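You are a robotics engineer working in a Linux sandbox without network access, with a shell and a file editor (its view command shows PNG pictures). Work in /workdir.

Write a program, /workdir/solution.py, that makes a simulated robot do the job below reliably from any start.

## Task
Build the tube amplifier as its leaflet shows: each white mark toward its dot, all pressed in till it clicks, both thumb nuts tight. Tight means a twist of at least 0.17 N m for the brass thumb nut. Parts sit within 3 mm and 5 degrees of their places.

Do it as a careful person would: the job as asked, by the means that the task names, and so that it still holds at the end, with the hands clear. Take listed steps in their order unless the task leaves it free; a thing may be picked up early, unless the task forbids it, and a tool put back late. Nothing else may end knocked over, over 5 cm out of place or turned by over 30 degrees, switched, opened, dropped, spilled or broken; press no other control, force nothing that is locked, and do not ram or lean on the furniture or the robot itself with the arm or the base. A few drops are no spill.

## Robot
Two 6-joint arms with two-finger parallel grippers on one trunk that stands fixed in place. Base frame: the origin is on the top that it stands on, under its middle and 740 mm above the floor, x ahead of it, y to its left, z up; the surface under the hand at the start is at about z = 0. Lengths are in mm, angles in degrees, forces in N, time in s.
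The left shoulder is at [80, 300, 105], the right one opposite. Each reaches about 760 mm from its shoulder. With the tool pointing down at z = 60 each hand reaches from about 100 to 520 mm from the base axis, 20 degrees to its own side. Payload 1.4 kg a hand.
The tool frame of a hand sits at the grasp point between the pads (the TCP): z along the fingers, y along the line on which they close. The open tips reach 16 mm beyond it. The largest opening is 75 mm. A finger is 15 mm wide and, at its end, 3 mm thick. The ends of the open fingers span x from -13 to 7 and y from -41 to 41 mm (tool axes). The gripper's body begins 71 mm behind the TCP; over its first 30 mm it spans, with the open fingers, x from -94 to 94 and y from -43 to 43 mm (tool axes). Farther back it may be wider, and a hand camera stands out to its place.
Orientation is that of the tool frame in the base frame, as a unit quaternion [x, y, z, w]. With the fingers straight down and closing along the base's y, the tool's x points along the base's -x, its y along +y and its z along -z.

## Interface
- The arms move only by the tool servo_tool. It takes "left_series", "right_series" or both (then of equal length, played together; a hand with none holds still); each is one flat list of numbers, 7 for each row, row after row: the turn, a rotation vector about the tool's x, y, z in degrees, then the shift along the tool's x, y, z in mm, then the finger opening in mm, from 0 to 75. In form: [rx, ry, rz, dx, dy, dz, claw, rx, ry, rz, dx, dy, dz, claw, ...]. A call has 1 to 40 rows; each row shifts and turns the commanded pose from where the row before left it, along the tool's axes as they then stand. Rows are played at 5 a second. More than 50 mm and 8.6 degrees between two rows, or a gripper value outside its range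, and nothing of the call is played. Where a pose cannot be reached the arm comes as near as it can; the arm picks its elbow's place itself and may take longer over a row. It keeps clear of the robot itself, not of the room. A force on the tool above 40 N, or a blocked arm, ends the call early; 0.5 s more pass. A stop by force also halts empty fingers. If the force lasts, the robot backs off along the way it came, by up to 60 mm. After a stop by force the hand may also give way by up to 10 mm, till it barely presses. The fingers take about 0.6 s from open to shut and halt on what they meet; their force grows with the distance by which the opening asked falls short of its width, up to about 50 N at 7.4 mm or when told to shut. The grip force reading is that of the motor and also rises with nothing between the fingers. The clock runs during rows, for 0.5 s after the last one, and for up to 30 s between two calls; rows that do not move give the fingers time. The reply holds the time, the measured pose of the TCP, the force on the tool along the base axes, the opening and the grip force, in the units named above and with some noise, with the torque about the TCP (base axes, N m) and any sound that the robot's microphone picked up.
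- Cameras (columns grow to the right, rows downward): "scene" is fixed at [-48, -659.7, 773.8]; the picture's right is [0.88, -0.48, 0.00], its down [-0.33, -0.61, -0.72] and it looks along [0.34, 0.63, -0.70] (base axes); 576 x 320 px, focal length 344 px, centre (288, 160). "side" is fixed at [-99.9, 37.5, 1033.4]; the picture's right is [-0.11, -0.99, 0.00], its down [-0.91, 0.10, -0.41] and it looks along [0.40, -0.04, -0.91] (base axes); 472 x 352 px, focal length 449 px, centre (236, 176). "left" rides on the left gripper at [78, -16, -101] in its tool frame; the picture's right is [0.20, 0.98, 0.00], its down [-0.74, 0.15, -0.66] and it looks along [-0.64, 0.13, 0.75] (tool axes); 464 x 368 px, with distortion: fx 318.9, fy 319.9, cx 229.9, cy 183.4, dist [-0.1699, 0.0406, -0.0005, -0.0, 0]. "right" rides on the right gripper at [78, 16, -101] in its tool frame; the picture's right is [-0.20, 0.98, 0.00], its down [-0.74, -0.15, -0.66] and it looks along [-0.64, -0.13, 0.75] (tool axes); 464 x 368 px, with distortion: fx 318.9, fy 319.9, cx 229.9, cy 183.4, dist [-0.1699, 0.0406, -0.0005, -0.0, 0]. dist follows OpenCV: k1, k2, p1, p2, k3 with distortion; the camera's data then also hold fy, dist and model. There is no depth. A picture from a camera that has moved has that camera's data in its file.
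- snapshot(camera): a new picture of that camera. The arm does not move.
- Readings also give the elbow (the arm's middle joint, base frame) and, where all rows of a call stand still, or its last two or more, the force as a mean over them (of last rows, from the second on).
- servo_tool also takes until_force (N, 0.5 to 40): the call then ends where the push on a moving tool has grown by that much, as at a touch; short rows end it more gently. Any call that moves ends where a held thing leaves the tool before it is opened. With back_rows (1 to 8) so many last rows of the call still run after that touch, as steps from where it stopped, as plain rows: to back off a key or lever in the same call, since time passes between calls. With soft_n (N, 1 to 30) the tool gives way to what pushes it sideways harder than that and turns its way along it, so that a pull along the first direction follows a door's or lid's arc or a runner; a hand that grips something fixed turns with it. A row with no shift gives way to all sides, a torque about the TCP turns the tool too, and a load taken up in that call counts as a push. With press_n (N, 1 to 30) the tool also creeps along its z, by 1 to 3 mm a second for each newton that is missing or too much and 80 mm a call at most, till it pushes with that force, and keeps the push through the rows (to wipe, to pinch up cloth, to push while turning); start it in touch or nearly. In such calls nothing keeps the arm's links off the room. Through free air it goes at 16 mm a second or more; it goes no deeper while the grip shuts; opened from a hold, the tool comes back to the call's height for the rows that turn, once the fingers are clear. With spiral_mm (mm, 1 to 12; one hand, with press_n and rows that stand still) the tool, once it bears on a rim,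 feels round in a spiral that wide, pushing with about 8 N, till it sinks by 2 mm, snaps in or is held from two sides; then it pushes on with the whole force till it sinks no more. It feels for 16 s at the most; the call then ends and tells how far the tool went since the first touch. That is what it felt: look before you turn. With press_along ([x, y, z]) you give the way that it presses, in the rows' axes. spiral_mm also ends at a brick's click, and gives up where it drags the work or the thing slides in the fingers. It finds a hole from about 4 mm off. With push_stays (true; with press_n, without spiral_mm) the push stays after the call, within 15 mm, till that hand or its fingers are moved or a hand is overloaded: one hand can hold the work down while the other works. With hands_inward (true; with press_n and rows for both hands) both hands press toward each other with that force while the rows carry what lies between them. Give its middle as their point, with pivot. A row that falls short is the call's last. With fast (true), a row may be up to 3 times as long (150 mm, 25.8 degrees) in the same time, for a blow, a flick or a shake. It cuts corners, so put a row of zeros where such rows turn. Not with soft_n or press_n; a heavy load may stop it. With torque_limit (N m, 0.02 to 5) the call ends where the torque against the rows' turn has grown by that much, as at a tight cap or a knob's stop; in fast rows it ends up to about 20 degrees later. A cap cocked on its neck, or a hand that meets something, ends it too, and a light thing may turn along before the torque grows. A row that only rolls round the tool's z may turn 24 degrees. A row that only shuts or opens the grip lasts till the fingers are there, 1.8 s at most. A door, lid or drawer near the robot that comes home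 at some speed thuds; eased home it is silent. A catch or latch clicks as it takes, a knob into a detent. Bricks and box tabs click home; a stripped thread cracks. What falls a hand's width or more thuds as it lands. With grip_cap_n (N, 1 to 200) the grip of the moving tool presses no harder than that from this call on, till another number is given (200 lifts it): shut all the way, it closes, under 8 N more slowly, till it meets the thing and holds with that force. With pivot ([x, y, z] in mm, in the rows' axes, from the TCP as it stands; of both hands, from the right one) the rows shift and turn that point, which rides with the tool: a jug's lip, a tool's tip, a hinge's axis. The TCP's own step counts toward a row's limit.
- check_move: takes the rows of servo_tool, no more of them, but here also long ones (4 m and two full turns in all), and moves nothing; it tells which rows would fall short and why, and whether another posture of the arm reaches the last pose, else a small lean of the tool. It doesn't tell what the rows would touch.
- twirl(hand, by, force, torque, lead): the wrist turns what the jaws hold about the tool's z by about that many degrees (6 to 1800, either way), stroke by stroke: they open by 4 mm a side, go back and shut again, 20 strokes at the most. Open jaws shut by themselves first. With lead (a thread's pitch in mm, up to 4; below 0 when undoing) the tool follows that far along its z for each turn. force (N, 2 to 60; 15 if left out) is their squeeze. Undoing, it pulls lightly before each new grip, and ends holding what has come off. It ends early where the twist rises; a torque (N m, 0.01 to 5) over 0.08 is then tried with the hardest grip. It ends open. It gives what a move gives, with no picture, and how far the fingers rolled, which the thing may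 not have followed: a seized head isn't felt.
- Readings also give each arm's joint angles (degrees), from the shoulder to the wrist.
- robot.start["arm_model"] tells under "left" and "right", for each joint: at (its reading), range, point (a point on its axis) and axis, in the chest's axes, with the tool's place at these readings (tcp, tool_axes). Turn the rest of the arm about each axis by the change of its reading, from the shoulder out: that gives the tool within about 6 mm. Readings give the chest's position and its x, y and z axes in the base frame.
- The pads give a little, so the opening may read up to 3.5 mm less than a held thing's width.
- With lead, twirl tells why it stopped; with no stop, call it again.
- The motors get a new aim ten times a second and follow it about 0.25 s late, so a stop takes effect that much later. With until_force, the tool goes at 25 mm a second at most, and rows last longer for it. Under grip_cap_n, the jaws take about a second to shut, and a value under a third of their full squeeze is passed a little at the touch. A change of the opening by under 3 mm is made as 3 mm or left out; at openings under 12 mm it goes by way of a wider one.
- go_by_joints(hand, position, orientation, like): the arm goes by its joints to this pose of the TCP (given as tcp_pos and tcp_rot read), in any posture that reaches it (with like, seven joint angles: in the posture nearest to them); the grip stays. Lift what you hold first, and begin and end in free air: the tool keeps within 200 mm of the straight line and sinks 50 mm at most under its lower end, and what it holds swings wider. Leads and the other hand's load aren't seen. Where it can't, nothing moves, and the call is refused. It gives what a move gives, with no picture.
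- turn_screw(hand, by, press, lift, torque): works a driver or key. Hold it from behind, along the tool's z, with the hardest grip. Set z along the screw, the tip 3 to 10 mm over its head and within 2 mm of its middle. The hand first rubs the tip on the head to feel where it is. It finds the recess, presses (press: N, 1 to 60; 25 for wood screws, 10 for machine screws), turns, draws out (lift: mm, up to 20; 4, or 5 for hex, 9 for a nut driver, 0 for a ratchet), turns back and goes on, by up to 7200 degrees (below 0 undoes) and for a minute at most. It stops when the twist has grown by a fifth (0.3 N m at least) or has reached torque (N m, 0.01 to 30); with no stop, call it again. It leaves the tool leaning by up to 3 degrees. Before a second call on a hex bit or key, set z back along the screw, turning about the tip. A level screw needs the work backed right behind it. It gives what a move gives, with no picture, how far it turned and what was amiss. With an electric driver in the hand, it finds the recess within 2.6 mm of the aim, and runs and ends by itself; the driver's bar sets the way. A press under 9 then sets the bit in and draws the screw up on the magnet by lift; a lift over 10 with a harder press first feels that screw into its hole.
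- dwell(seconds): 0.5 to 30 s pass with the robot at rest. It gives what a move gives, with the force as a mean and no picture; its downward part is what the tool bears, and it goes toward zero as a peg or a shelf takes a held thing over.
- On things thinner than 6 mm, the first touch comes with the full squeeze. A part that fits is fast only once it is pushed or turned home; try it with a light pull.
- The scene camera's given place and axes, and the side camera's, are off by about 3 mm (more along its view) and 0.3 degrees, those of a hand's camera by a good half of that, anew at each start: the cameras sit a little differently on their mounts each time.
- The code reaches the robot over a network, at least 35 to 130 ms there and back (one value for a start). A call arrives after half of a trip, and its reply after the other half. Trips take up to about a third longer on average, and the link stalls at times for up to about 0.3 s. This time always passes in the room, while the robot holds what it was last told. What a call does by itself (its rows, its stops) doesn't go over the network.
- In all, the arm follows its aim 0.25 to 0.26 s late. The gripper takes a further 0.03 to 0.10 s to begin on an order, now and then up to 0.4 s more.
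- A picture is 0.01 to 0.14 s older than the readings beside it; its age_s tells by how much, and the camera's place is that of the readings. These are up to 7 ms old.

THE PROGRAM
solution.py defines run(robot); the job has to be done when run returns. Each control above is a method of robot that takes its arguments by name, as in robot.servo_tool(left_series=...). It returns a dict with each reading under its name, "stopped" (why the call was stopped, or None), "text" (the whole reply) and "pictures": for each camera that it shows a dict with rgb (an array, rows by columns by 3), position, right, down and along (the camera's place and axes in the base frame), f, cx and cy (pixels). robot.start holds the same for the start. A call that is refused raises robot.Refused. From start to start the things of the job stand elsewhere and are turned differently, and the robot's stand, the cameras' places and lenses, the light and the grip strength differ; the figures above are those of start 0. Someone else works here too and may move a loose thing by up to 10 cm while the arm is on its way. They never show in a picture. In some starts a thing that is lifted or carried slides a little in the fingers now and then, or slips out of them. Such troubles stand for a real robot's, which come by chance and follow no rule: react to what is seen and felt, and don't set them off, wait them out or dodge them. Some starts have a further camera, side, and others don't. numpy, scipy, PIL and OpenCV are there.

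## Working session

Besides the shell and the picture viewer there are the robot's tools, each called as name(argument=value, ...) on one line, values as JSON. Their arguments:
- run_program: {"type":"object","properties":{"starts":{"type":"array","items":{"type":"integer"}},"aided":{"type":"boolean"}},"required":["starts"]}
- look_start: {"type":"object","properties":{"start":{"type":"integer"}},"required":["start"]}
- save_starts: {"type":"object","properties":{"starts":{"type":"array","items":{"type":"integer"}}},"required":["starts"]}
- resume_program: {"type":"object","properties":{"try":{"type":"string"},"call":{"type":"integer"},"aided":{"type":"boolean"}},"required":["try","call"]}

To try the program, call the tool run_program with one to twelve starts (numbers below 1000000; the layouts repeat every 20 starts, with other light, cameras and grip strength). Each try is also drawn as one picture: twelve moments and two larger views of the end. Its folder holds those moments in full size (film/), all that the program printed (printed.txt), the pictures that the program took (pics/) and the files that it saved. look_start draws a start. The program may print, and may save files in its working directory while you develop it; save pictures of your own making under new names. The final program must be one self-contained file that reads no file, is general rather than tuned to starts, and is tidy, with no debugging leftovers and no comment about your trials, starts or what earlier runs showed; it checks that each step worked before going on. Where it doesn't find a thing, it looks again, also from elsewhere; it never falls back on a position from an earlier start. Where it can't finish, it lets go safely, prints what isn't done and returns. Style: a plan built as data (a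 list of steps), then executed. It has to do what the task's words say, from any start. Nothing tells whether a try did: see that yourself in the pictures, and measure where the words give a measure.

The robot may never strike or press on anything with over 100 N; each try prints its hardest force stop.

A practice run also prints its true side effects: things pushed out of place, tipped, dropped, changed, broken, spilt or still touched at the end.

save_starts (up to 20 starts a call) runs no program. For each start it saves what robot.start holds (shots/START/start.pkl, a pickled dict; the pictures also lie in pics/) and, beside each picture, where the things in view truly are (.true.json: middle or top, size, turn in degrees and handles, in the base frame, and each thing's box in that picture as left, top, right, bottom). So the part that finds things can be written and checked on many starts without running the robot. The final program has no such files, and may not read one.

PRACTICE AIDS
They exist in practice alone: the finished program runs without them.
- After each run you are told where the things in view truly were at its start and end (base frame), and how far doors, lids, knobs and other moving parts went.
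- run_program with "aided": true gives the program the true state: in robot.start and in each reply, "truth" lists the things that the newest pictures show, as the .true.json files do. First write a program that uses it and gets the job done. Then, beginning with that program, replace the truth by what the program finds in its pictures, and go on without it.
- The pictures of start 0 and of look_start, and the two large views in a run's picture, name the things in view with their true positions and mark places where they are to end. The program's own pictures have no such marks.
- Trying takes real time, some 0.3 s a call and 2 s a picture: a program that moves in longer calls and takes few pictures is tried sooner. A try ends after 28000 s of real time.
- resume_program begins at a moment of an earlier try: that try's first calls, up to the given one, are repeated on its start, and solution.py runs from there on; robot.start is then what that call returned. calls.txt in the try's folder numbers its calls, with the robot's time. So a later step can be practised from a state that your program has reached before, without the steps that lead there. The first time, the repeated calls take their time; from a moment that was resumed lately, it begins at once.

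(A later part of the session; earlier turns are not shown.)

```bash
cd /workdir; cat src/i_guard.py src/j_nuts.py src/z_run.py; cat dev/hooks.py; cat dev/n1.py
```

```text
# ---------------------------------------------------------------- the guard bar

def stud_outline(eye):
    """The edges of a post, from the top of its stud."""
    axis, shoulder = np.zeros(2), POST_Z - STUD_Z
    return np.vstack([flanks(eye, axis, POST_R, -45, shoulder - 2, 2.0), near_rim(eye, UP * shoulder, POST_R, 130, 1.5),
                      flanks(eye, axis, STUD_R - 0.1, shoulder + 1, -2, 1.2),
                      far_rim(eye, np.zeros(3), STUD_R - 0.9, 80, 0.8)])


def end_outline(eye):
    """The edges of the bar's half that lies toward the eye, from the hole at that end."""
    side, (hole, _) = np.sign(eye[1]), BAR.holes[-2]
    shape = BAR.body(eye)
    lower = stroke((-BAR.radius, side * BAR.length, 0.2), (BAR.radius, side * BAR.length, 0.2))
    return np.vstack([shape[shape[:, 1] * side > 20], lower]) - [0, side * hole, 0, 0, 0, 0]


def end_of(arm):
    """The frame of the bar's hole on an arm's side, and of the post for it."""
    return frame((0, arm.side * POSTS[0][1], 0))


class Guard(Hands):
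    """Lays the guard bar on its posts, with a hand at each end."""

    def together(self, goals, step=12.0, rest=0):
        """Takes both hands to true poses at once."""
        aims = {arm: arm.as_read(goal) for arm, goal in goals.items()}
        count = max(len(between(arm.aim, aim, step, 4.0)) for arm, aim in aims.items())
        self.link.play({arm: [nudged(arm.aim, gap(arm.aim, aim) * (i + 1) / count) for i in range(count)]
                        for arm, aim in aims.items()}, rest)

    def nudge_bar(self, steps, rest=0):
        """Commands the bar through steps about its middle, each from where it is now."""
        middle = frame(np.mean([(arm.pose @ arm.hold)[:3, 3] for arm in self.arms.values()], 0))
        self.link.play({arm: [nudged(middle, step) @ inverse(middle) @ arm.aim for step in steps]
                        for arm in self.arms.values()}, rest)

    def bar_misses(self, homes):
        """How far each hole lies from its home."""
        return np.array([gap(homes[arm], arm.pose @ arm.hold @ end_of(arm)) for arm in self.arms.values()])

    def bar_step(self, misses):
        """The step about the bar's middle that makes up for the misses of its two holes."""
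        along, (left, right) = self.chassis[:3, 1], misses[:, :3]
        swing = np.degrees(np.cross(along, left - right) / (2 * POSTS[0][1]))
        return -np.r_[(left + right) / 2, swing + along * (misses[:, 3:].mean(0) @ along)]

    def sight_end(self, arm, view, pose, doubt):
        """The bar as an arm's picture has it, fitted at that arm's end."""
        end = end_of(arm)
        fit = fit_outline(view, pose @ end, end_outline, doubt * np.array([1, 1, 1, 0.4, 0.4, 0.4]),
                          (12, 8, 5, 3, 2))
        say('  end', arm.name, view.n, fit.count, round(fit.support, 2), gap(pose @ end, fit.pose))
        return fit.pose @ inverse(end) if fit.support > 0.55 and fit.count > 30 else None

    def pick_bar(self, bar):
        if abs(wrap(yaw_of(bar.pose) - yaw_of(self.chassis))) > 90:
            bar.pose = bar.pose @ upright((0, 0, 0), 180)
        seen = {arm: bar.pose for arm in self.arms.values()}

        def over(arm, rise):
            grasp = frame((0, 78 * arm.side, rise)) @ grasp_of(BAR, -90 * arm.side, 30)
            return upright(seen[arm][:3, 3], yaw_of(seen[arm])) @ grasp @ frame((0, -arm.middle, 0))

        for arm in seen:
            arm.claw = 62.0
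            self.travel(arm, over(arm, 40))
        for rise in (18, 0):
            for arm in seen:
                seen[arm] = self.sight_end(arm, arm.look(), seen[arm], 3.0)
                if seen[arm] is None:
                    self.miss(bar)
                    raise Trouble("the guard bar is not where it was")
            self.together({arm: over(arm, rise) for arm in seen}, 8.0, 1)
        for arm in seen:
            arm.settle(over(arm, 0), 1.0, 3)
            arm.claw = 0.0
        self.link.play({arm: [] for arm in seen}, 4)
        for arm in seen:
            arm.part, arm.hold = bar, inverse(arm.pose) @ seen[arm]
        self.nudge_bar([np.r_[0, 0, rise, 0, 0, 0] for rise in range(5, 41, 5)])
        self.sight_bar()

    def sight_bar(self):
        views = {}
        for arm in self.arms.values():
            view = views[arm] = arm.look()
            pose = self.sight_end(arm, view, view.tool @ arm.hold, 2.0)
            if pose is None or abs(arm.opening - BAR.width) > 3:
                raise Trouble("the guard bar is not in the %s hand" % arm.name)
            arm.hold = inverse(view.tool) @ pose
        return views

    def sight_stud(self, view, post, pillars):
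        """A post's pose at its shoulder as a picture has it, near a known one; or None."""
        stud = post @ frame(UP * (STUD_Z - POST_Z))
        fit = max((fit_outline(view, shifted(stud, aside * view.pose[:3, 0]), stud_outline,
                               [2, 2, 0.7, 0.2, 0.2, 0.1], (8, 5, 3, 2), pillars, prior=stud)
                   for aside in (0, 2.5, -2.5, 5, -5)), key=lambda fit: fit.count)
        say('  post', view.hand, view.n, fit.count, round(fit.support, 2), gap(stud, fit.pose))
        return fit.pose @ frame(UP * (POST_Z - STUD_Z)) if fit.support > 0.6 else None

    def sight_posts(self, homes):
        """Brings up to date where the bar's holes belong."""
        for arm, view in self.sight_bar().items():
            x, y, z = (view.tool @ arm.hold @ end_of(arm))[:3, 3]
            post = self.sight_stud(view, homes[arm], [(x, y, BAR.radius - 1, z, z + BAR.height)])
            homes[arm] = homes[arm] if post is None else post

    def bar_to(self, homes, offset, step=12.0):
        self.together({arm: home @ frame(offset) @ inverse(arm.hold @ end_of(arm))
                       for arm, home in homes.items()}, step, 1)

    def settle_bar(self, homes, rise, within=0.7, tries=4):
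        for _ in range(tries):
            misses = self.bar_misses(homes) - [0, 0, rise, 0, 0, 0]
            say('  misses', misses.ravel())
            if np.abs(misses[:, :3]).max() < within:
                break
            self.nudge_bar([0.7 * self.bar_step(misses)])

    def lower_bar(self, homes):
        """Lets the bar down in small steps, keeping its holes over their homes. Tells if it got there."""
        for asked in np.arange(13, -4, -2.0):
            misses = self.bar_misses(homes)
            if misses[:, 2].max() > asked + 8:
                break
            self.nudge_bar([self.bar_step(misses * [0.6, 0.6, 0, 0, 0, 0] + [0, 0, 2, 0, 0, 0])])
            say('  down', asked, self.bar_misses(homes).ravel(), *[arm.read('contact_force') for arm in homes])
        self.sight_bar()
        return self.bar_misses(homes)[:, 2].max() < 3

    def fit_bar(self, slot):
        bar, = self.loose(BAR)
        self.pick_bar(bar)
        save_state(self, 'bar picked')
        homes = {arm: self.on_chassis(0, 0, POST_Z) @ end_of(arm) for arm in self.arms.values()}
        self.nudge_bar([np.r_[0, 0, rise, 0, 0, 0] for rise in range(12, 85, 12)])
        self.bar_to(homes, (-100, 0, 24))
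        self.bar_to(homes, (-37, 0, 19))
        self.sight_posts(homes)
        self.bar_to(homes, (0, 0, 19), 6.0)
        for x, y in ((0, 0), (0, 0), (0, 1.5), (0, -1.5), (1.5, 0), (-1.5, 0), (0, 3), (0, -3)):
            self.sight_posts(homes)
            targets = {arm: home @ frame((x, y, 0)) for arm, home in homes.items()}
            self.settle_bar(targets, 15)
            if self.lower_bar(targets):
                break
            self.nudge_bar([self.bar_step(self.bar_misses(homes) - [0, 0, 20, 0, 0, 0]) * share
                            for share in (0.25, 0.5, 0.75, 1.0)], 1)
        else:
            raise Trouble("the guard bar does not go on its posts")
        for arm in homes:
            arm.claw, arm.part, arm.hold = 60.0, None, None
        self.link.play({arm: [] for arm in homes}, 3)
        bar.pose, bar.fitted = self.on_chassis(0, 0, POST_Z), True
        self.together({arm: shifted(arm.pose, UP * 25) for arm in homes}, 8.0, 1)
        for arm in homes:
            arm.look()


# ---------------------------------------------------------------- the thumb nuts

# The twists in N m at which a stroke ends, and to which a nut is then wound: 0.17 and a margin.
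SNUG, TIGHT = 0.26, 0.31


class Builder(Guard):
    """Screws the thumb nuts on. The wrist can't stand over a post, so it swings round it."""

    def sweep(self, arm, hand):
        """The yaws, clockwise, through which an arm can swing a hand whose pose goes by its yaw."""
        yaws = [yaw for yaw in range(150, -151, -5) if arm.chain.reaches(hand(yaw), 3.0)]
        if len(yaws) < 12 or yaws[0] - yaws[-1] > 5 * len(yaws):
            raise Trouble("the %s hand has no room to turn a nut" % arm.name)
        return yaws

    def swing(self, arm, hand, yaws, **options):
        """Swings the hand round the nut, keeping what its aim is off the first pose."""
        off = gap(arm.as_read(hand(yaws[0])), arm.aim)
        steps = np.linspace(yaws[0], yaws[-1], int(abs(yaws[0] - yaws[-1]) / 8.2) + 2)
        arm.play([nudged(arm.as_read(hand(yaw)), off) for yaw in steps[1:]], **options)

    def start_nut(self, arm, slot):
        """Sets the held nut on its stud and turns it till a light pull shows that the thread has caught."""
        def hand(yaw, rise):
            spin = yaw - yaw_of(inverse(arm.hold))
            return post @ upright((x, y, BAR.height + rise), spin) @ inverse(arm.hold)

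        post, x, y = self.on_chassis(*slot.place, POST_Z), 0, 0
        yaws = self.sweep(arm, lambda yaw: hand(yaw, 16))
        self.travel(arm, hand(yaws[3], 25))
        for x, y, _ in TRIES:
            for rise in (16, 10):
                view = arm.look()
                self.sight_held(arm, view)
                bar = (*post[:2, 3], BAR.radius - 1, post[2, 3], post[2, 3] + BAR.height)
                seen = self.sight_stud(view, post, [bar, Part(NUT, view.tool @ arm.hold).pillar])
                post = post if seen is None else seen
                arm.move(hand(yaws[0], rise), step=6)
                arm.settle(hand(yaws[0], rise), 1.0, 3)
            self.lower(arm, hand(yaws[0], 0) @ arm.hold, 5.0)
            self.swing(arm, lambda yaw: hand(yaw, 6), yaws)
            low = arm.pose[2, 3]
            arm.nudge(UP * 11, step=4)
            say('  pulled', arm.pose[2, 3] - low, arm.read('contact_force'))
            if arm.pose[2, 3] - low < 2.5:
                arm.nudge(UP * -7, step=4)
                return
            arm.move(hand(yaws[-1], 16), step=4)
            self.swing(arm, lambda yaw: hand(yaw, 16), yaws[::-1])
        raise Trouble("the %s does not catch" % slot)

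    def wind(self, arm, hand, yaws, twist):
        """Turns the gripped nut slowly till it resists with this twist. Tells whether it did."""
        twists = [0.0]
        for yaw in np.arange(yaws[0], yaws[-1], -2.5):
            self.swing(arm, hand, [yaw, yaw - 2.5], rest=3)
            twists.append(arm.read("wrist_torque")[2])
            if np.mean(twists[-2:]) >= twist or len(twists) > 24 and max(twists) < 0.6 * twist:
                break
        say('  wound', round(twist, 2), np.array(twists) * 100)
        return np.mean(twists[-2:]) >= twist

    def tighten(self, arm, nut, slot):
        """Turns a nut that has caught, stroke by stroke, till it is down and tight."""
        def hand(yaw):
            place = upright(nut.place, yaw_of(self.chassis))
            return place @ grasp_of(NUT, yaw, lean) @ frame((0, -arm.middle, 0))

        lean, frictions, snug = lean_of(arm.pose), [0.05], False
        yaws = self.sweep(arm, hand)
        for count in range(45):
            arm.fingers(NUT.width + 16, 2)
            now = yaw_of(arm.pose) - yaw_of(self.chassis)
            arm.move(*map(hand, np.linspace(now, yaws[0], int(abs(now - yaws[0]) / 7.5) + 2)), swing=8.3, rest=1)
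            if count % 3 == 0 or snug:
                if not self.sight_part(arm, nut, 5):
                    raise Trouble("the %s is not on its stud" % slot)
                say('  nut', count, gap(self.on_chassis(*slot.place, slot.seat), nut.pose)[:3], nut_truth(nut.place))
            arm.settle(hand(yaws[0]), 2.0, 2)
            arm.fingers(0, 3)
            if snug and self.wind(arm, hand, yaws, TIGHT + max(0.0, np.median(frictions))):
                return
            if snug:
                snug = False
                continue
            try:
                self.swing(arm, hand, yaws, torque_limit=SNUG)
                frictions.append(arm.read("wrist_torque")[2])
            except Stopped as stop:
                snug = True
                say('  stop', count, yaws[0] - yaw_of(arm.pose) + yaw_of(self.chassis))
        raise Trouble("the %s does not get tight" % slot)

    def hand_over(self, nut):
        """Sets a nut down in front of the chassis, where both arms reach it."""
        arm = self.arm_for(nut.place)
        spots = [self.on_chassis(-150, y, MAT_Z - DECK_Z) for y in (0, 45, -45)]
        spot = max(spots, key=lambda spot: min(40, clearance(spot[None, :3, 3] + UP * 5, self.blocks(nut)[1:])))
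        _, grasp, goal = self.choose_grasp(arm, nut, spot, 30)
        self.pick(arm, nut, grasp)
        self.set_down(arm, goal)

    def fit_nut(self, slot):
        home = self.on_chassis(*slot.place, slot.seat)
        nut = self.part_for(slot)
        if np.sign(slot.place[1]) * carry(inverse(self.chassis), nut.place)[1] < -100:
            self.hand_over(nut)
        arm = self.arm_for(home[:3, 3])
        _, grasp, _ = self.choose_grasp(arm, nut, home, 20, 28)
        self.pick(arm, nut, grasp)
        self.start_nut(arm, slot)
        nut.pose, nut.fitted, arm.part, arm.hold = upright((arm.pose @ arm.hold)[:3, 3]), True, None, None
        save_state(self, 'caught')
        self.tighten(arm, nut, slot)
        arm.fingers(NUT.width + 16, 2)
        arm.move(within_reach(arm, arm.pose[:3, 3] + UP * 25, yaw_of(arm.pose), lean_of(arm.pose)), step=8)


# ---------------------------------------------------------------- the plan

# The leaflet's steps in their order: what is done, and with which part at which place.
PLAN = [
    *((Builder.fit, Slot(TRANSFORMER, SOCKETS[i], SOCKET_Z, 14.4)) for i in (0, 3)),
    *((Builder.fit, Slot(CAPACITOR, SOCKETS[i], SOCKET_Z, 14.4)) for i in (2, 1)),
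    (Builder.fit, Slot(POWER_TUBE, SOCKETS[4], SOCKET_Z, 14.4)),
    (Builder.fit, Slot(RECTIFIER, SOCKETS[5], SOCKET_Z, 14.4)),
    (Builder.fit, Slot(POWER_TUBE, SOCKETS[6], SOCKET_Z, 14.4)),
    *((Builder.fit, Slot(SMALL_TUBE, COLLARS[i], 0.0, 12.1, over=5)) for i in (2, 0, 1)),
    *((Builder.fit, Slot(SHIELD, collar, FLANGE_Z, 12.1, over=36, clicks=False)) for collar in COLLARS),
    *((Builder.fit, Slot(KNOB, SHAFTS[i], 1.0, 14.3)) for i in (1, 0)),
    (Builder.fit_bar, Slot(BAR, (0, 0), POST_Z, STUD_Z - POST_Z, clicks=False)),
    *((Builder.fit_nut, Slot(NUT, POSTS[i], POST_Z + BAR.height, 7.0, clicks=False)) for i in (1, 0)),
]


def recover(builder):
    for arm in builder.arms.values():
        if arm.part is None and arm.opening > 70 or np.linalg.norm(arm.pose[:3, 3] - arm.rest) < 30:
            continue
        arm.look()
        builder.link.robot.snapshot(camera='scene')
        if arm.part and abs(arm.opening - arm.part.kind.width) > 3:
            arm.part.pose = arm.pose @ arm.hold
            if arm.part in builder.parts:
                builder.miss(arm.part)
            arm.part = arm.hold = None
        if arm.part is None:
            arm.fingers(max(arm.opening + 12, arm.claw), 2)
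        elif arm.part.kind is BAR:
            raise Trouble("bar")
        up = within_reach(arm, arm.pose[:3, 3] + UP * 35, yaw_of(arm.pose), lean_of(arm.pose))
        arm.move(up, step=8)
        arm.look()
        if arm.part:
            builder.set_down(arm, arm.part.pose)


def run(robot):
    builder = Builder(robot, [slot for _, slot in PLAN])
    if not resumed(builder):
        builder.calibrate()
        say(builder.chassis[:3, 3], yaw_of(builder.chassis), *[a.chain.errors for a in builder.arms.values()])
    for index, (action, slot) in enumerate(PLAN):
        if slot not in builder.empty:
            continue
        for attempt in range(3):
            try:
                builder.gather()
                save_state(builder, index)
                action(builder, slot)
                break
            except Trouble as trouble:
                say('TROUBLE', slot, trouble)
                save_state(builder, 'trouble')
                recover(builder)
        builder.empty.remove(slot)
    for arm in builder.arms.values():
        builder.park(arm)


# ---- development only
import pickle as _pickle, sys as _sys, time as _time, os as _os
np.set_printoptions(suppress=True, linewidth=220, precision=1)
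_LOG = []; _JOINTS = []
_OUT = [None]; _R = [None]
def say(*a):
    if _OUT[0] is None: _OUT[0] = open('out.txt', 'w')
    print('[%d]' % _R[0].n, *a, file=_OUT[0], flush=True)
class _Robot:
    def __init__(s, r): s.r = r; s.start = r.start; s.Refused = r.Refused; s.n = 0; s.truth = r.start.get('truth'); s.calls = open('io.txt', 'w')
    def __getattr__(s, name):
        f = getattr(s.r, name)
        def call(**k):
            try: r = f(**k)
            except s.Refused as e: print('REFUSED', name, e, file=s.calls, flush=True); raise
            s.n += 1
            if r.get('truth'): s.truth = r['truth']
            hs = [h for h in HANDS if h + '_series' in k or k.get('hand') == h]
            extra = [l for l in r['text'].split('\n') if not l.startswith(('left_', 'right_', 'chest', 't:', 'taken', 'left joints', 'right joints'))]
            for h in hs if name != 'check_move' else []:
                print(s.n, r['t'], name[:5], h, len(k.get(h + '_series', [])) // 7, {a: (np.round(np.array(b, float), 2).tolist()) for a, b in k.items() if 'series' not in a and a != 'hand'}, r[h + '_tcp_pos'], 'F', r[h + '_contact_force'], 'M', r[h + '_wrist_torque'], 'g', r[h + '_opening'], r[h + '_finger_force'], *extra, file=s.calls, flush=True)
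            if not hs or name == 'check_move': print(s.n, name, k.get('camera', ''), *extra, file=s.calls, flush=True)
            return r
        return call
_look = Arm.look
def _look2(s):
    v = _look(s); v.n = _R[0].n
    b = _B[0]
    _LOG.append(dict(n=v.n, hand=v.hand, joints=v.joints, opening=v.opening, reading=v.reading, mount=v.mount, pose=v.pose.copy(), rgb=cv2.imencode('.png', v.rgb)[1], truth=_R[0].truth, notes=dict(chassis=b and b.chassis, hold=s.hold, held=s.part and s.part.kind.name, parts=b and [(p.kind.name, p.pose.copy(), p.fitted) for p in b.parts], where=_sys._getframe(1).f_code.co_name + '<' + _sys._getframe(2).f_code.co_name)))
    v.log = _LOG[-1]['notes']
    return v
Arm.look = _look2
_play = Link.play
def _play2(s, aims, rest=0, **o):
    try: _play(s, aims, rest, **o)
    finally:
        for a, poses in aims.items():
            _JOINTS.append((_R[0].n, a.name, [p.copy() for p in poses], a.aim.copy(), a.joints, a.reading, a.part and a.part.kind.name, _sys._getframe(3).f_code.co_name))
Link.play = _play2
_B = [None]; _init = Bench.__init__
def _init2(s, r): _B[0] = s; _init(s, r)
Bench.__init__ = _init2
def _state(b):
    ix = lambda p: p and b.parts.index(p)
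    return dict(bench={k: v for k, v in vars(b).items() if k not in ('link', 'arms', 'parts', 'missed', 'empty')}, empty=[str(s) for s in b.empty], parts=[dict(vars(p), kind=p.kind.name) for p in b.parts],
                arms={h: dict(aim=a.aim, claw=a.claw, lens=a.lens, hold=a.hold, more=dict(taken=a.taken, middle=a.middle, misplaced=a.misplaced), part=ix(a.part), errors=a.chain.errors) for h, a in b.arms.items()})
def save_state(b, tag=''):
    _os.makedirs('state', exist_ok=True); _pickle.dump(_state(b), open('state/%d.pkl' % _R[0].n, 'wb')); say('== state', tag)
def resumed(b):
    if _R[0].start['t'] == 0: return False
    run_, call = open('/workdir/dev/resume.txt').read().split()[:2]; load_state(b, run_, int(call)); return True
def load_state(b, run, call):
    import glob
    S = _pickle.load(open(glob.glob('/workdir/runs/%s/state/%d.pkl' % ('%03d_*' % run if isinstance(run, int) else run, call))[0], 'rb')); _R[0].n = call
    K = {k.name: k for k in globals().values() if isinstance(k, Kind)}
    if 'empty' in S: b.empty = [s for s in b.empty if str(s) in S['empty']]
    vars(b).update(S['bench']); b.parts = [Part(**{k: v for k, v in dict(p, kind=K[p['kind']]).items() if k in Part.__dataclass_fields__}) for p in S['parts']]
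    for h, a in b.arms.items():
        d = S['arms'][h]; vars(a).update(d.get('more', {})); a.aim, a.claw, a.lens, a.hold, a.chain.errors = d['aim'], d['claw'], d['lens'], d['hold'], d['errors']; a.part = None if d['part'] is None else b.parts[d['part']]
        if 'misplaced' not in d['more']:
            n = np.array([78, -16 * a.side, -101]); e = a.lens[:3, 3] - n; a.chain.errors[15:18] += e; a.lens[:3, 3] = n; a.misplaced = e * [-1, 1, -1]
_run = run
def run(robot):
    t0 = _time.time(); r = _R[0] = _Robot(robot)
    if 'left' not in r.start.get('pictures', {}) or 'right' not in r.start['pictures']:
        r.start = dict(r.start, pictures=_pickle.load(open('/workdir/shots/8/start.pkl', 'rb'))['pictures'])
    try: _run(r)
    except Exception:
        import traceback; say('CRASH', traceback.format_exc())
    finally:
        _pickle.dump(_LOG, open('log.pkl', 'wb')); _pickle.dump(_JOINTS, open('joints.pkl', 'wb')); _pickle.dump(robot.start.get('truth'), open('truth0.pkl', 'wb')); say('real', round(_time.time() - t0), 'cpu', round(_time.process_time()))
def nut_truth(c):
    ts = [t for t in _R[0].truth or [] if 'nut' in t['name'] and np.linalg.norm(np.array(t['centre']) - c) < 30]
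    return ts and (ts[0]['centre'], ts[0]['yaw'], ts[0]['foot_top_z'])
def end2(eye, side):
    hole = POSTS[0][1]
    shape = BAR.body(eye, 2.0)
    shape = shape[shape[:, 1] * side > 50] - [0, side * hole, 0, 0, 0, 0]
    tip = side * (BAR.length - hole)
    lows = []
    if (eye[1] - tip) * side > 10: lows.append(stroke((-BAR.radius, tip, 0.2), (BAR.radius, tip, 0.2), 2.0))
    if eye[0] < -BAR.radius - 10: lows.append(stroke((-BAR.radius, tip, 0.2), (-BAR.radius, -side * 60, 0.2), 5.0))
    return np.vstack([shape] + lows)
def barfit(v, post, pil, side, spread=(3, 3, 1, .3, .3, .5)):
    return fit_outline(v, post, lambda e: end2(e, side), spread, (12, 8, 5, 3, 2), pil)
```

```bash
cd /workdir; cat dev/dv.py dev/sub.py build.sh p dev/st.py; python3 dev/st.py 32 | cut -c1-220
```

```text
import pickle, glob, sys, time
from lib import *
import lib; lib.say=lambda *a:None
np.set_printoptions(suppress=True,linewidth=220,precision=2)
PIC=dict(f=318.9,fy=319.9,cx=229.9,cy=183.4,dist=[-0.1699,0.0406,-0.0005,0,0],right=[1,0,0],down=[0,1,0],along=[0,0,1],position=[0,0,0])
def rundir(n): return sorted(glob.glob('/workdir/runs/%03d_start%s'%(n if isinstance(n,tuple) else (int(n),'*'))))[0]
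def pk(n,f): return pickle.load(open(rundir(n)+'/'+f+'.pkl','rb'))
def mkview(l):
    v=View(dict(PIC,rgb=l['rgb'] if l['rgb'].ndim==3 else cv2.imdecode(l['rgb'],1)))
    for k in('n','hand','joints','opening','reading','mount','pose','truth','notes'): setattr(v,k,l[k])
    return v
def load(n): return {l['n']:mkview(l) for l in pickle.load(open(rundir(n)+'/log.pkl','rb'))}
def big(v,s=2): return cv2.resize(np.ascontiguousarray(v.rgb[::-1,::-1,::-1]),None,fx=s,fy=s,interpolation=cv2.INTER_CUBIC)
def dots(im,px,col=(0,255,255),r=1):
    s=im.shape[1]/464
    for u in px: cv2.circle(im,(int(((463.5-u[0])*s-.5)*16),int(((367.5-u[1])*s-.5)*16)),int(16*r),col,-1,cv2.LINE_AA,4)
    return im
def label(im,t): cv2.putText(im,str(t),(3,14),0,.5,(0,255,255),1); return im
def sheet(ims,cols,out='/workdir/v/a.png'):
    H=max(i.shape[0] for i in ims); W=max(i.shape[1] for i in ims)
    ims=[cv2.copyMakeBorder(i,0,H-i.shape[0],0,W-i.shape[1],0) for i in ims]
    while len(ims)%cols: ims.append(ims[0]*0)
    cv2.imwrite(out,np.vstack([np.hstack(ims[r:r+cols]) for r in range(0,len(ims),cols)]))
class FakeRobot:
    Refused=KeyError
    def __init__(s,n=0): s.start=pickle.load(open(f'/workdir/shots/{n}/start.pkl','rb'))
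def shape_fit(items, outline, p0, free=None, reaches=(4,3,2,1.5,1.5), pose_spread=None, prior=None, verbose=True):
    """items: list of [view, pose, group]; outline(p, eye) -> Nx6 in thing frame; p0 dict. pose_spread: 6 sigmas per group (None = fixed)."""
    from scipy.optimize import least_squares
    p=dict(p0); free=list(free or p0); groups=sorted({it[2] for it in items}) if pose_spread is not None else []
    x=np.r_[[p[k] for k in free],np.zeros(6*len(groups))]; x0=x.copy()
    def unpack(x): return dict(p,**dict(zip(free,x))),{g:x[len(free)+6*i:len(free)+6*i+6] for i,g in enumerate(groups)}
    def shape(q,d,it):
        P=nudged(it[1],d[it[2]]) if groups else it[1]
        s=outline(q,carry(inverse(P),it[0].eye)); return carry(P,s[:,:3]),s[:,3:]@P[:3,:3].T
    for reach in reaches:
        q,d=unpack(x); obs=[]
        for it in items:
            v=it[0]; pts,tan=shape(q,d,it); seen=v.shows(v.pixels(pts))
            if len(it)>3: seen&=~hidden(v.eye,pts,it[3])
            f,nrm,st=v.edges(pts,tan,reach); obs.append((f,nrm,np.clip(st-.3,0,1)*seen,pts))
        def res(x,raw=False):
            q,d=unpack(x); out=[]
            for it,(f,nrm,w,p0_) in zip(items,obs):
                pts=shape(q,d,it)[0]
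                if len(pts)!=len(f): pts=p0_
                m=((it[0].pixels(pts)-f)*nrm).sum(1); c=.25*reach; out.append(m if raw else np.sign(m)*c*np.sqrt(np.log1p((m/c)**2)*w))
            if raw: return out
            pr=[(x[i]-x0[i])/(prior or {}).get(k,5) for i,k in enumerate(free)]
            return np.concatenate(out+[np.array(pr)*.3]+[d[g]/pose_spread*.3 for g in groups])
        r=least_squares(res,x,x_scale='jac',max_nfev=12); x=r.x
    q,d=unpack(x); raw=res(x,True); good=[(abs(m)<1)&(o[2]>.2) for m,o in zip(raw,obs)]
    cov=np.linalg.pinv(r.jac.T@r.jac)*.09
    if verbose: print({k:(round(float(q[k]),2),round(float(np.sqrt(cov[i,i])),2)) for i,k in enumerate(free)},'rms %.2f'%np.sqrt(np.mean(np.concatenate([m[g] for m,g in zip(raw,good)])**2)),'good %.2f'%(sum(g.sum() for g in good)/sum(len(g) for g in good)))
    return q,d,[shape(q,d,it)[0] for it in items],good
def crop(v,pts,good=None,size=300,pad=1.25,txt=None):
    px=v.pixels(pts); c=(px.min(0)+px.max(0))/2; h=max(12,(px.max(0)-px.min(0)).max()*pad/2); s=size/2/h
    M=np.array([[-s,0,size/2+s*c[0]],[0,-s,size/2+s*c[1]]]); im=cv2.warpAffine(np.ascontiguousarray(v.rgb[...,::-1]),M,(size,size),flags=cv2.INTER_CUBIC)
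    for i,u in enumerate(px@M[:,:2].T+M[:,2]):
        if good is not False: cv2.circle(im,(int(u[0]*16),int(u[1]*16)),20,(0,255,0) if good is None or good[i] else (255,0,255),-1,cv2.LINE_AA,4)
    return label(im,v.n if txt is None else txt)
def N(c,r,n,mid=0,half=180):
    t=np.radians(mid+half*(2*(np.arange(n)+.5)/n-1)); x,y=np.cos(t),np.sin(t); return np.c_[c[0]+r*x,c[1]+r*y,c[2]+0*t,-y,x,0*t]
def NR(e,c,r,n,half=80): return N(c,r,n,bearing(e[:2]-np.array(c[:2])),half)
def FR(e,c,r,n,half=80): return N(c,r,n,bearing(e[:2]-np.array(c[:2]))+180,half)
def L(a,b,n):
    a,b=np.array(a,float),np.array(b,float); return np.c_[a+(b-a)*((np.arange(n)+.5)/n)[:,None],np.tile((b-a)/np.linalg.norm(b-a),(n,1))]
def FL(e,c,r,lo,hi,n):
    c=np.array(c[:2],float); t=e[:2]-c; h=np.degrees(np.arccos(min(1,r/np.linalg.norm(t)))); S=[np.r_[c,0]+turn(UP*(bearing(t)+s*h))[:,0]*r for s in(-1,1)]
    return np.vstack([L(s+UP*lo,s+UP*hi,n) for s in S])
def chassis_views(run,ns=None,covered=()):
    V=load(run); C=pickle.load(open(rundir(run)+'/cal.pkl','rb'))[0]; out=[]
    for n,v in V.items():
        if ns and n not in ns: continue
        f=find_chassis(v) if n<28 else fit_outline(v,C,lambda e:chassis_outline(e,covered),[2,2,1.5,.4,.4,.5],(8,5,3,2),(),(DOTS,white_dots(v)))
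        if f and f.count>50: out.append([v,f.pose,n])
    return out
NOM={TRANSFORMER:[(420,348,17),(420,-333,22)],CAPACITOR:[(420,273,3),(420,-408,8)],POWER_TUBE:[(420,198,-11),(420,-258,-6)],RECTIFIER:[(345,-258,27)],SMALL_TUBE:[(345,198,0),(345,273,0),(345,-333,0)],SHIELD:[(265,273,0),(265,198,0),(265,-333,0)],KNOB:[(265,348,-25),(265,-408,-20)],NUT:[(265,-258,0),(205,-258,0)]}
def nominal(C): return [Part(k,C@upright([x-357,y+30,k.stands[0]-61],w)) for k,l in NOM.items() for x,y,w in l]
def survey(st,run=19):
    V=load((run,st)); B=Bench(FakeRobot(st)); C,E=pk((run,st),'cal2'); B.chassis=C
    for h,a in B.arms.items(): a.chain.errors=E[h]
    for v in V.values(): B.arms[v.hand].place(v)
    return B,V
KN={k.name:k for k in KINDS}
def held_view(v,size=420,pad=1.5,draw=True):
    k=KN[v.notes['held']]; f=fit_held(v,k,v.notes['hold']); return crop(v,carry(f.pose,k.outline(carry(inverse(f.pose),v.eye))[:,:3]),None if draw else False,size,pad)
def bench_at(v,st=2,_c={}):
    if st not in _c: _c[st]=Builder(FakeRobot(st),[])
    B=_c[st]; B.chassis=v.notes['chassis']; B.parts=[Part(KN[k],p,fitted=f) for k,p,f in v.notes['parts'] if k in KN]
    for a in B.arms.values(): a.part=a.hold=None
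    return B
def rel(v,slots):
    """held part and chassis from one picture -> offset of the part from its nearest slot"""
    B=bench_at(v); k=KN[v.notes['held']]; a=B.arms[v.hand]; a.part=Part(k,np.eye(4)); a.hold=v.notes['hold']
    f=fit_held(v,k,a.hold); S=B.sight_chassis(v); C=S@B.chassis
    s=min((s for s in slots if s.kind is k),key=lambda s:np.linalg.norm(carry(C,[*s.place,0])[:2]-f.place[:2]))
    return s,gap(upright([*s.place,s.seat]),inverse(C)@f.pose),gap(upright([*s.place,s.seat]),inverse(C)@v.tool@a.hold),f.merit,gap(B.chassis,C)
def inhand(v):
    return mkview(dict(n=v.n,hand=v.hand,joints=v.joints,opening=v.opening,reading=v.reading,mount=v.mount,pose=v.mount.copy(),truth=None,notes=v.notes,rgb=v.rgb))
def seen_chassis(v):
    B=bench_at(v)
    if v.notes['held'] in KN: a=B.arms[v.hand]; a.part=Part(KN[v.notes['held']],np.eye(4)); a.hold=v.notes['hold']
    return B,B.sight_chassis(v)@B.chassis

def seated(kind,z,VV,SLOTS,cap=30,far=330):
    I=[]
    for v in VV:
        B=bench_at(v); C=None
        for s in SLOTS:
            if s.kind is not kind: continue
            P=B.chassis@upright([*s.place,z]); ps=[q for q in B.beneath(P) if q.fitted and q.kind is kind]
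            if not ps: continue
            pil=B.pillars(ps[0])+([Part(KN[v.notes['held']],v.tool@v.notes['hold']).pillar] if v.notes['held'] else [])
            pts=carry(P,np.vstack([N((0,0,z_),kind.radius*.8,8) for z_ in(5,kind.height/2,kind.height)])[:,:3])
            if (v.shows(v.pixels(pts))&~hidden(v.eye,pts,pil)).mean()>.7 and np.linalg.norm(v.eye-P[:3,3])<far and abs(wrap(bearing(carry(inverse(P),v.eye))-180))<55:
                B,C=seen_chassis(v)
                if not np.allclose(C,B.chassis): I.append([v,C@upright([*s.place,z]),s.place,pil])
    return I[::max(1,len(I)//cap)]
def zoom(v,c,h=45,size=360,gain=1):
    u=v.pixels(c); s=size/2/h; M=np.array([[-s,0,size/2+s*u[0]],[0,-s,size/2+s*u[1]]]); im=cv2.warpAffine(np.ascontiguousarray(v.rgb[...,::-1]),M,(size,size),flags=cv2.INTER_CUBIC)
    return label((255*(im/255.)**(1/gain)).astype(np.uint8),v.n)
def sub(f,a,b):
    f='/workdir/'+f; s=open(f).read(); assert s.count(a)>=1,(f,a); open(f,'w').write(s.replace(a,b))
def cut(f,a,b,new):
    f='/workdir/'+f; s=open(f).read(); i=s.index(a); j=s.index(b,i) if b else len(s); open(f,'w').write(s[:i]+new+s[j:])
#!/bin/bash
# build.sh [files after src/[a-y]*.py]; "final" = no hooks
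cd /workdir
if [ "$1" = final ]; then cat src/[a-z]_*.py > solution.py; else cat src/[a-y]_*.py "${@:-src/z_run.py}" dev/hooks.py > solution.py; fi
cat src/[a-y]_*.py > dev/lib.py; python3 -m py_compile solution.py
#!/bin/bash
# run python from stdin with dev helpers
cd /workdir/dev; PYTHONPATH=$PYTHONPATH:/workdir/dev python3 -c "from dv import *; from sub import *; exec(sys.stdin.read())"
import sys,glob,re
for d in sorted(glob.glob('/workdir/runs/%03d_*'%int(sys.argv[1])),key=lambda d:int(d.split('start')[1])):
    L=open(d+'/out.txt').read().split('\n'); row=[]; notes=[]; last=None; tries=0
    for l in L:
        m=re.match(r'\[(\d+)\]\s+(.*)',l)
        if not m: 
            if l.strip() and len(sys.argv)>2: notes.append(l[:150])
            continue
        n,t=m.groups()
        if t.startswith('press'):
            last=t.split()[1]; tries+=last=='6'
        if t.startswith('RESULT'): row.append('%s%s%s'%(last,'' if 'snap' in t or 'shield' in t else '!','' if tries<2 else 'x%d'%tries)); tries=0
        if t.startswith(('TROUBLE','CRASH','SLID','STOP','wound','real','NOTE')): notes.append('[%s] %s'%(n,t[:130]))
    print(d.split('/')[-1],' '.join(row)); print('\n'.join('     '+x for x in notes))
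032_start0 18 22 22 18 10 22 18 18x2 18 18x2 20 20x2 20x2 26 22
     [78] TROUBLE left transformer stopped in row 4 (left hand): the held thing left the tool; the commanded pose is now the measured one
     [815] SLID [-0.4 -0.2  0.7  0.   0.3 -0. ]
     [1021] wound 0.37 [ 0. 13. 13. -2. -1. -4.  2. 16. 26. 25. 26. 34. 41.]
     [1255] wound 0.37 [ 0.  1.  3. -1. -6.  6. 14. 20. 23. 26. 33. 36. 35. 41.]
     [1259] real 3079 cpu 110
032_start1 26 18 18 18 26 18 22 14 18 18 20x2 20x2 20 22x2 22
     [867] wound 0.37 [ 0. 15. 13. 10. -1. -6. -2.  5. 16. 20. 22. 31. 37. 37.]
     [922] TROUBLE left thumb nut the left thumb nut is not on its stud
     [925] CRASH Traceback (most recent call last):
     [925] real 2067 cpu 99
032_start3 26 22 22 18x2 18 22 14 18 14 18 20 20 20 22
     [211] SLID [ 6.9  0.8 -2.4  0.  10.   3. ]
     [588] TROUBLE right shield the shield is not where it was
     [684] TROUBLE left knob the knob is not where it was
     [694] TROUBLE left knob left hand out of reach, approached as far as the arm can: row 4 (row 4: the arm would meet the robot's body; sho
     [700] TROUBLE left knob left hand out of reach, approached as far as the arm can: row 2 (row 2: the arm would meet the robot's body; sho
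     [841] TROUBLE right thumb nut the right thumb nut is not on its stud
     [875] TROUBLE right thumb nut the right thumb nut is not on its stud
     [880] TROUBLE right thumb nut no thumb nut is to be found
     [883] CRASH Traceback (most recent call last):
     [883] real 1848 cpu 105
032_start4 22 26 22 18 18 18 18 18 18x2 18 20x2 20 20 22 18
     [553] TROUBLE right shield the shield is not where it was
     [753] TROUBLE right thumb nut the right thumb nut is not on its stud
     [842] TROUBLE right thumb nut the right thumb nut is not on its stud
     [847] TROUBLE right thumb nut no thumb nut is to be found
     [852] TROUBLE left thumb nut no thumb nut is to be found
     [855] CRASH Traceback (most recent call last):
     [855] real 1781 cpu 98
032_start5 26 26 18 18x2 22 26 18 18x4 18 10 20x2 20 20 18 22
     [283] TROUBLE middle rectifier tube the rectifier tube is not where it was
     [508] SLID [-0.   0.4  1.5 -0.1  1.6 -0. ]
     [845] TROUBLE right thumb nut the right thumb nut is not on its stud
     [1056] TROUBLE right thumb nut the right thumb nut is not on its stud
     [1061] TROUBLE right thumb nut no thumb nut is to be found
     [1066] TROUBLE left thumb nut no thumb nut is to be found
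     [1069] CRASH Traceback (most recent call last):
     [1069] real 2450 cpu 102
032_start6 26 22 22 22 14 22 22 18 18 18 20 20x2 20 26 26
     [500] TROUBLE middle shield the shield is not where it was
     [766] TROUBLE right thumb nut the right thumb nut is not on its stud
     [872] TROUBLE right thumb nut the right thumb nut is not on its stud
     [877] TROUBLE right thumb nut no thumb nut is to be found
     [882] TROUBLE left thumb nut no thumb nut is to be found
     [885] CRASH Traceback (most recent call last):
     [885] real 1905 cpu 99
032_start7 22 22 26 22 14 18 26 18 18 18 20 20 20 18 18
     [193] SLID [ 7.8 -0.2 26.7 -0.2 -0.4 -0.8]
     [193] SLID [ 0.1 -0.   0.1  0.1  0.2  0. ]
     [193] TROUBLE left capacitor the left hand finds no free way
     [581] SLID [ 1.6  0.   3.4  0.1 -0.1 -0. ]
     [743] TROUBLE right thumb nut the thumb nut is not where it was
     [779] TROUBLE right thumb nut the right thumb nut is not on its stud
     [813] TROUBLE right thumb nut the right thumb nut is not on its stud
     [818] TROUBLE left thumb nut no thumb nut is to be found
     [823] TROUBLE left thumb nut no thumb nut is to be found
     [826] CRASH Traceback (most recent call last):
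     [826] real 1733 cpu 100
032_start8 26 22 22 18x2 18 18 14 18 18 18 20 20 20 22 22
     [744] TROUBLE right thumb nut right hand out of reach, approached as far as the arm can: row 26 (row 26: the arm would meet the robot's 
     [750] TROUBLE right thumb nut right hand out of reach, approached as far as the arm can: row 3 (row 3: the arm would meet the robot's bo
     [756] TROUBLE right thumb nut right hand out of reach, approached as far as the arm can: row 3 (row 3: the arm would meet the robot's bo
     [815] TROUBLE left thumb nut the left thumb nut is not on its stud
     [874] TROUBLE left thumb nut the left thumb nut is not on its stud
     [879] TROUBLE left thumb nut no thumb nut is to be found
     [886] real 1745 cpu 104
```

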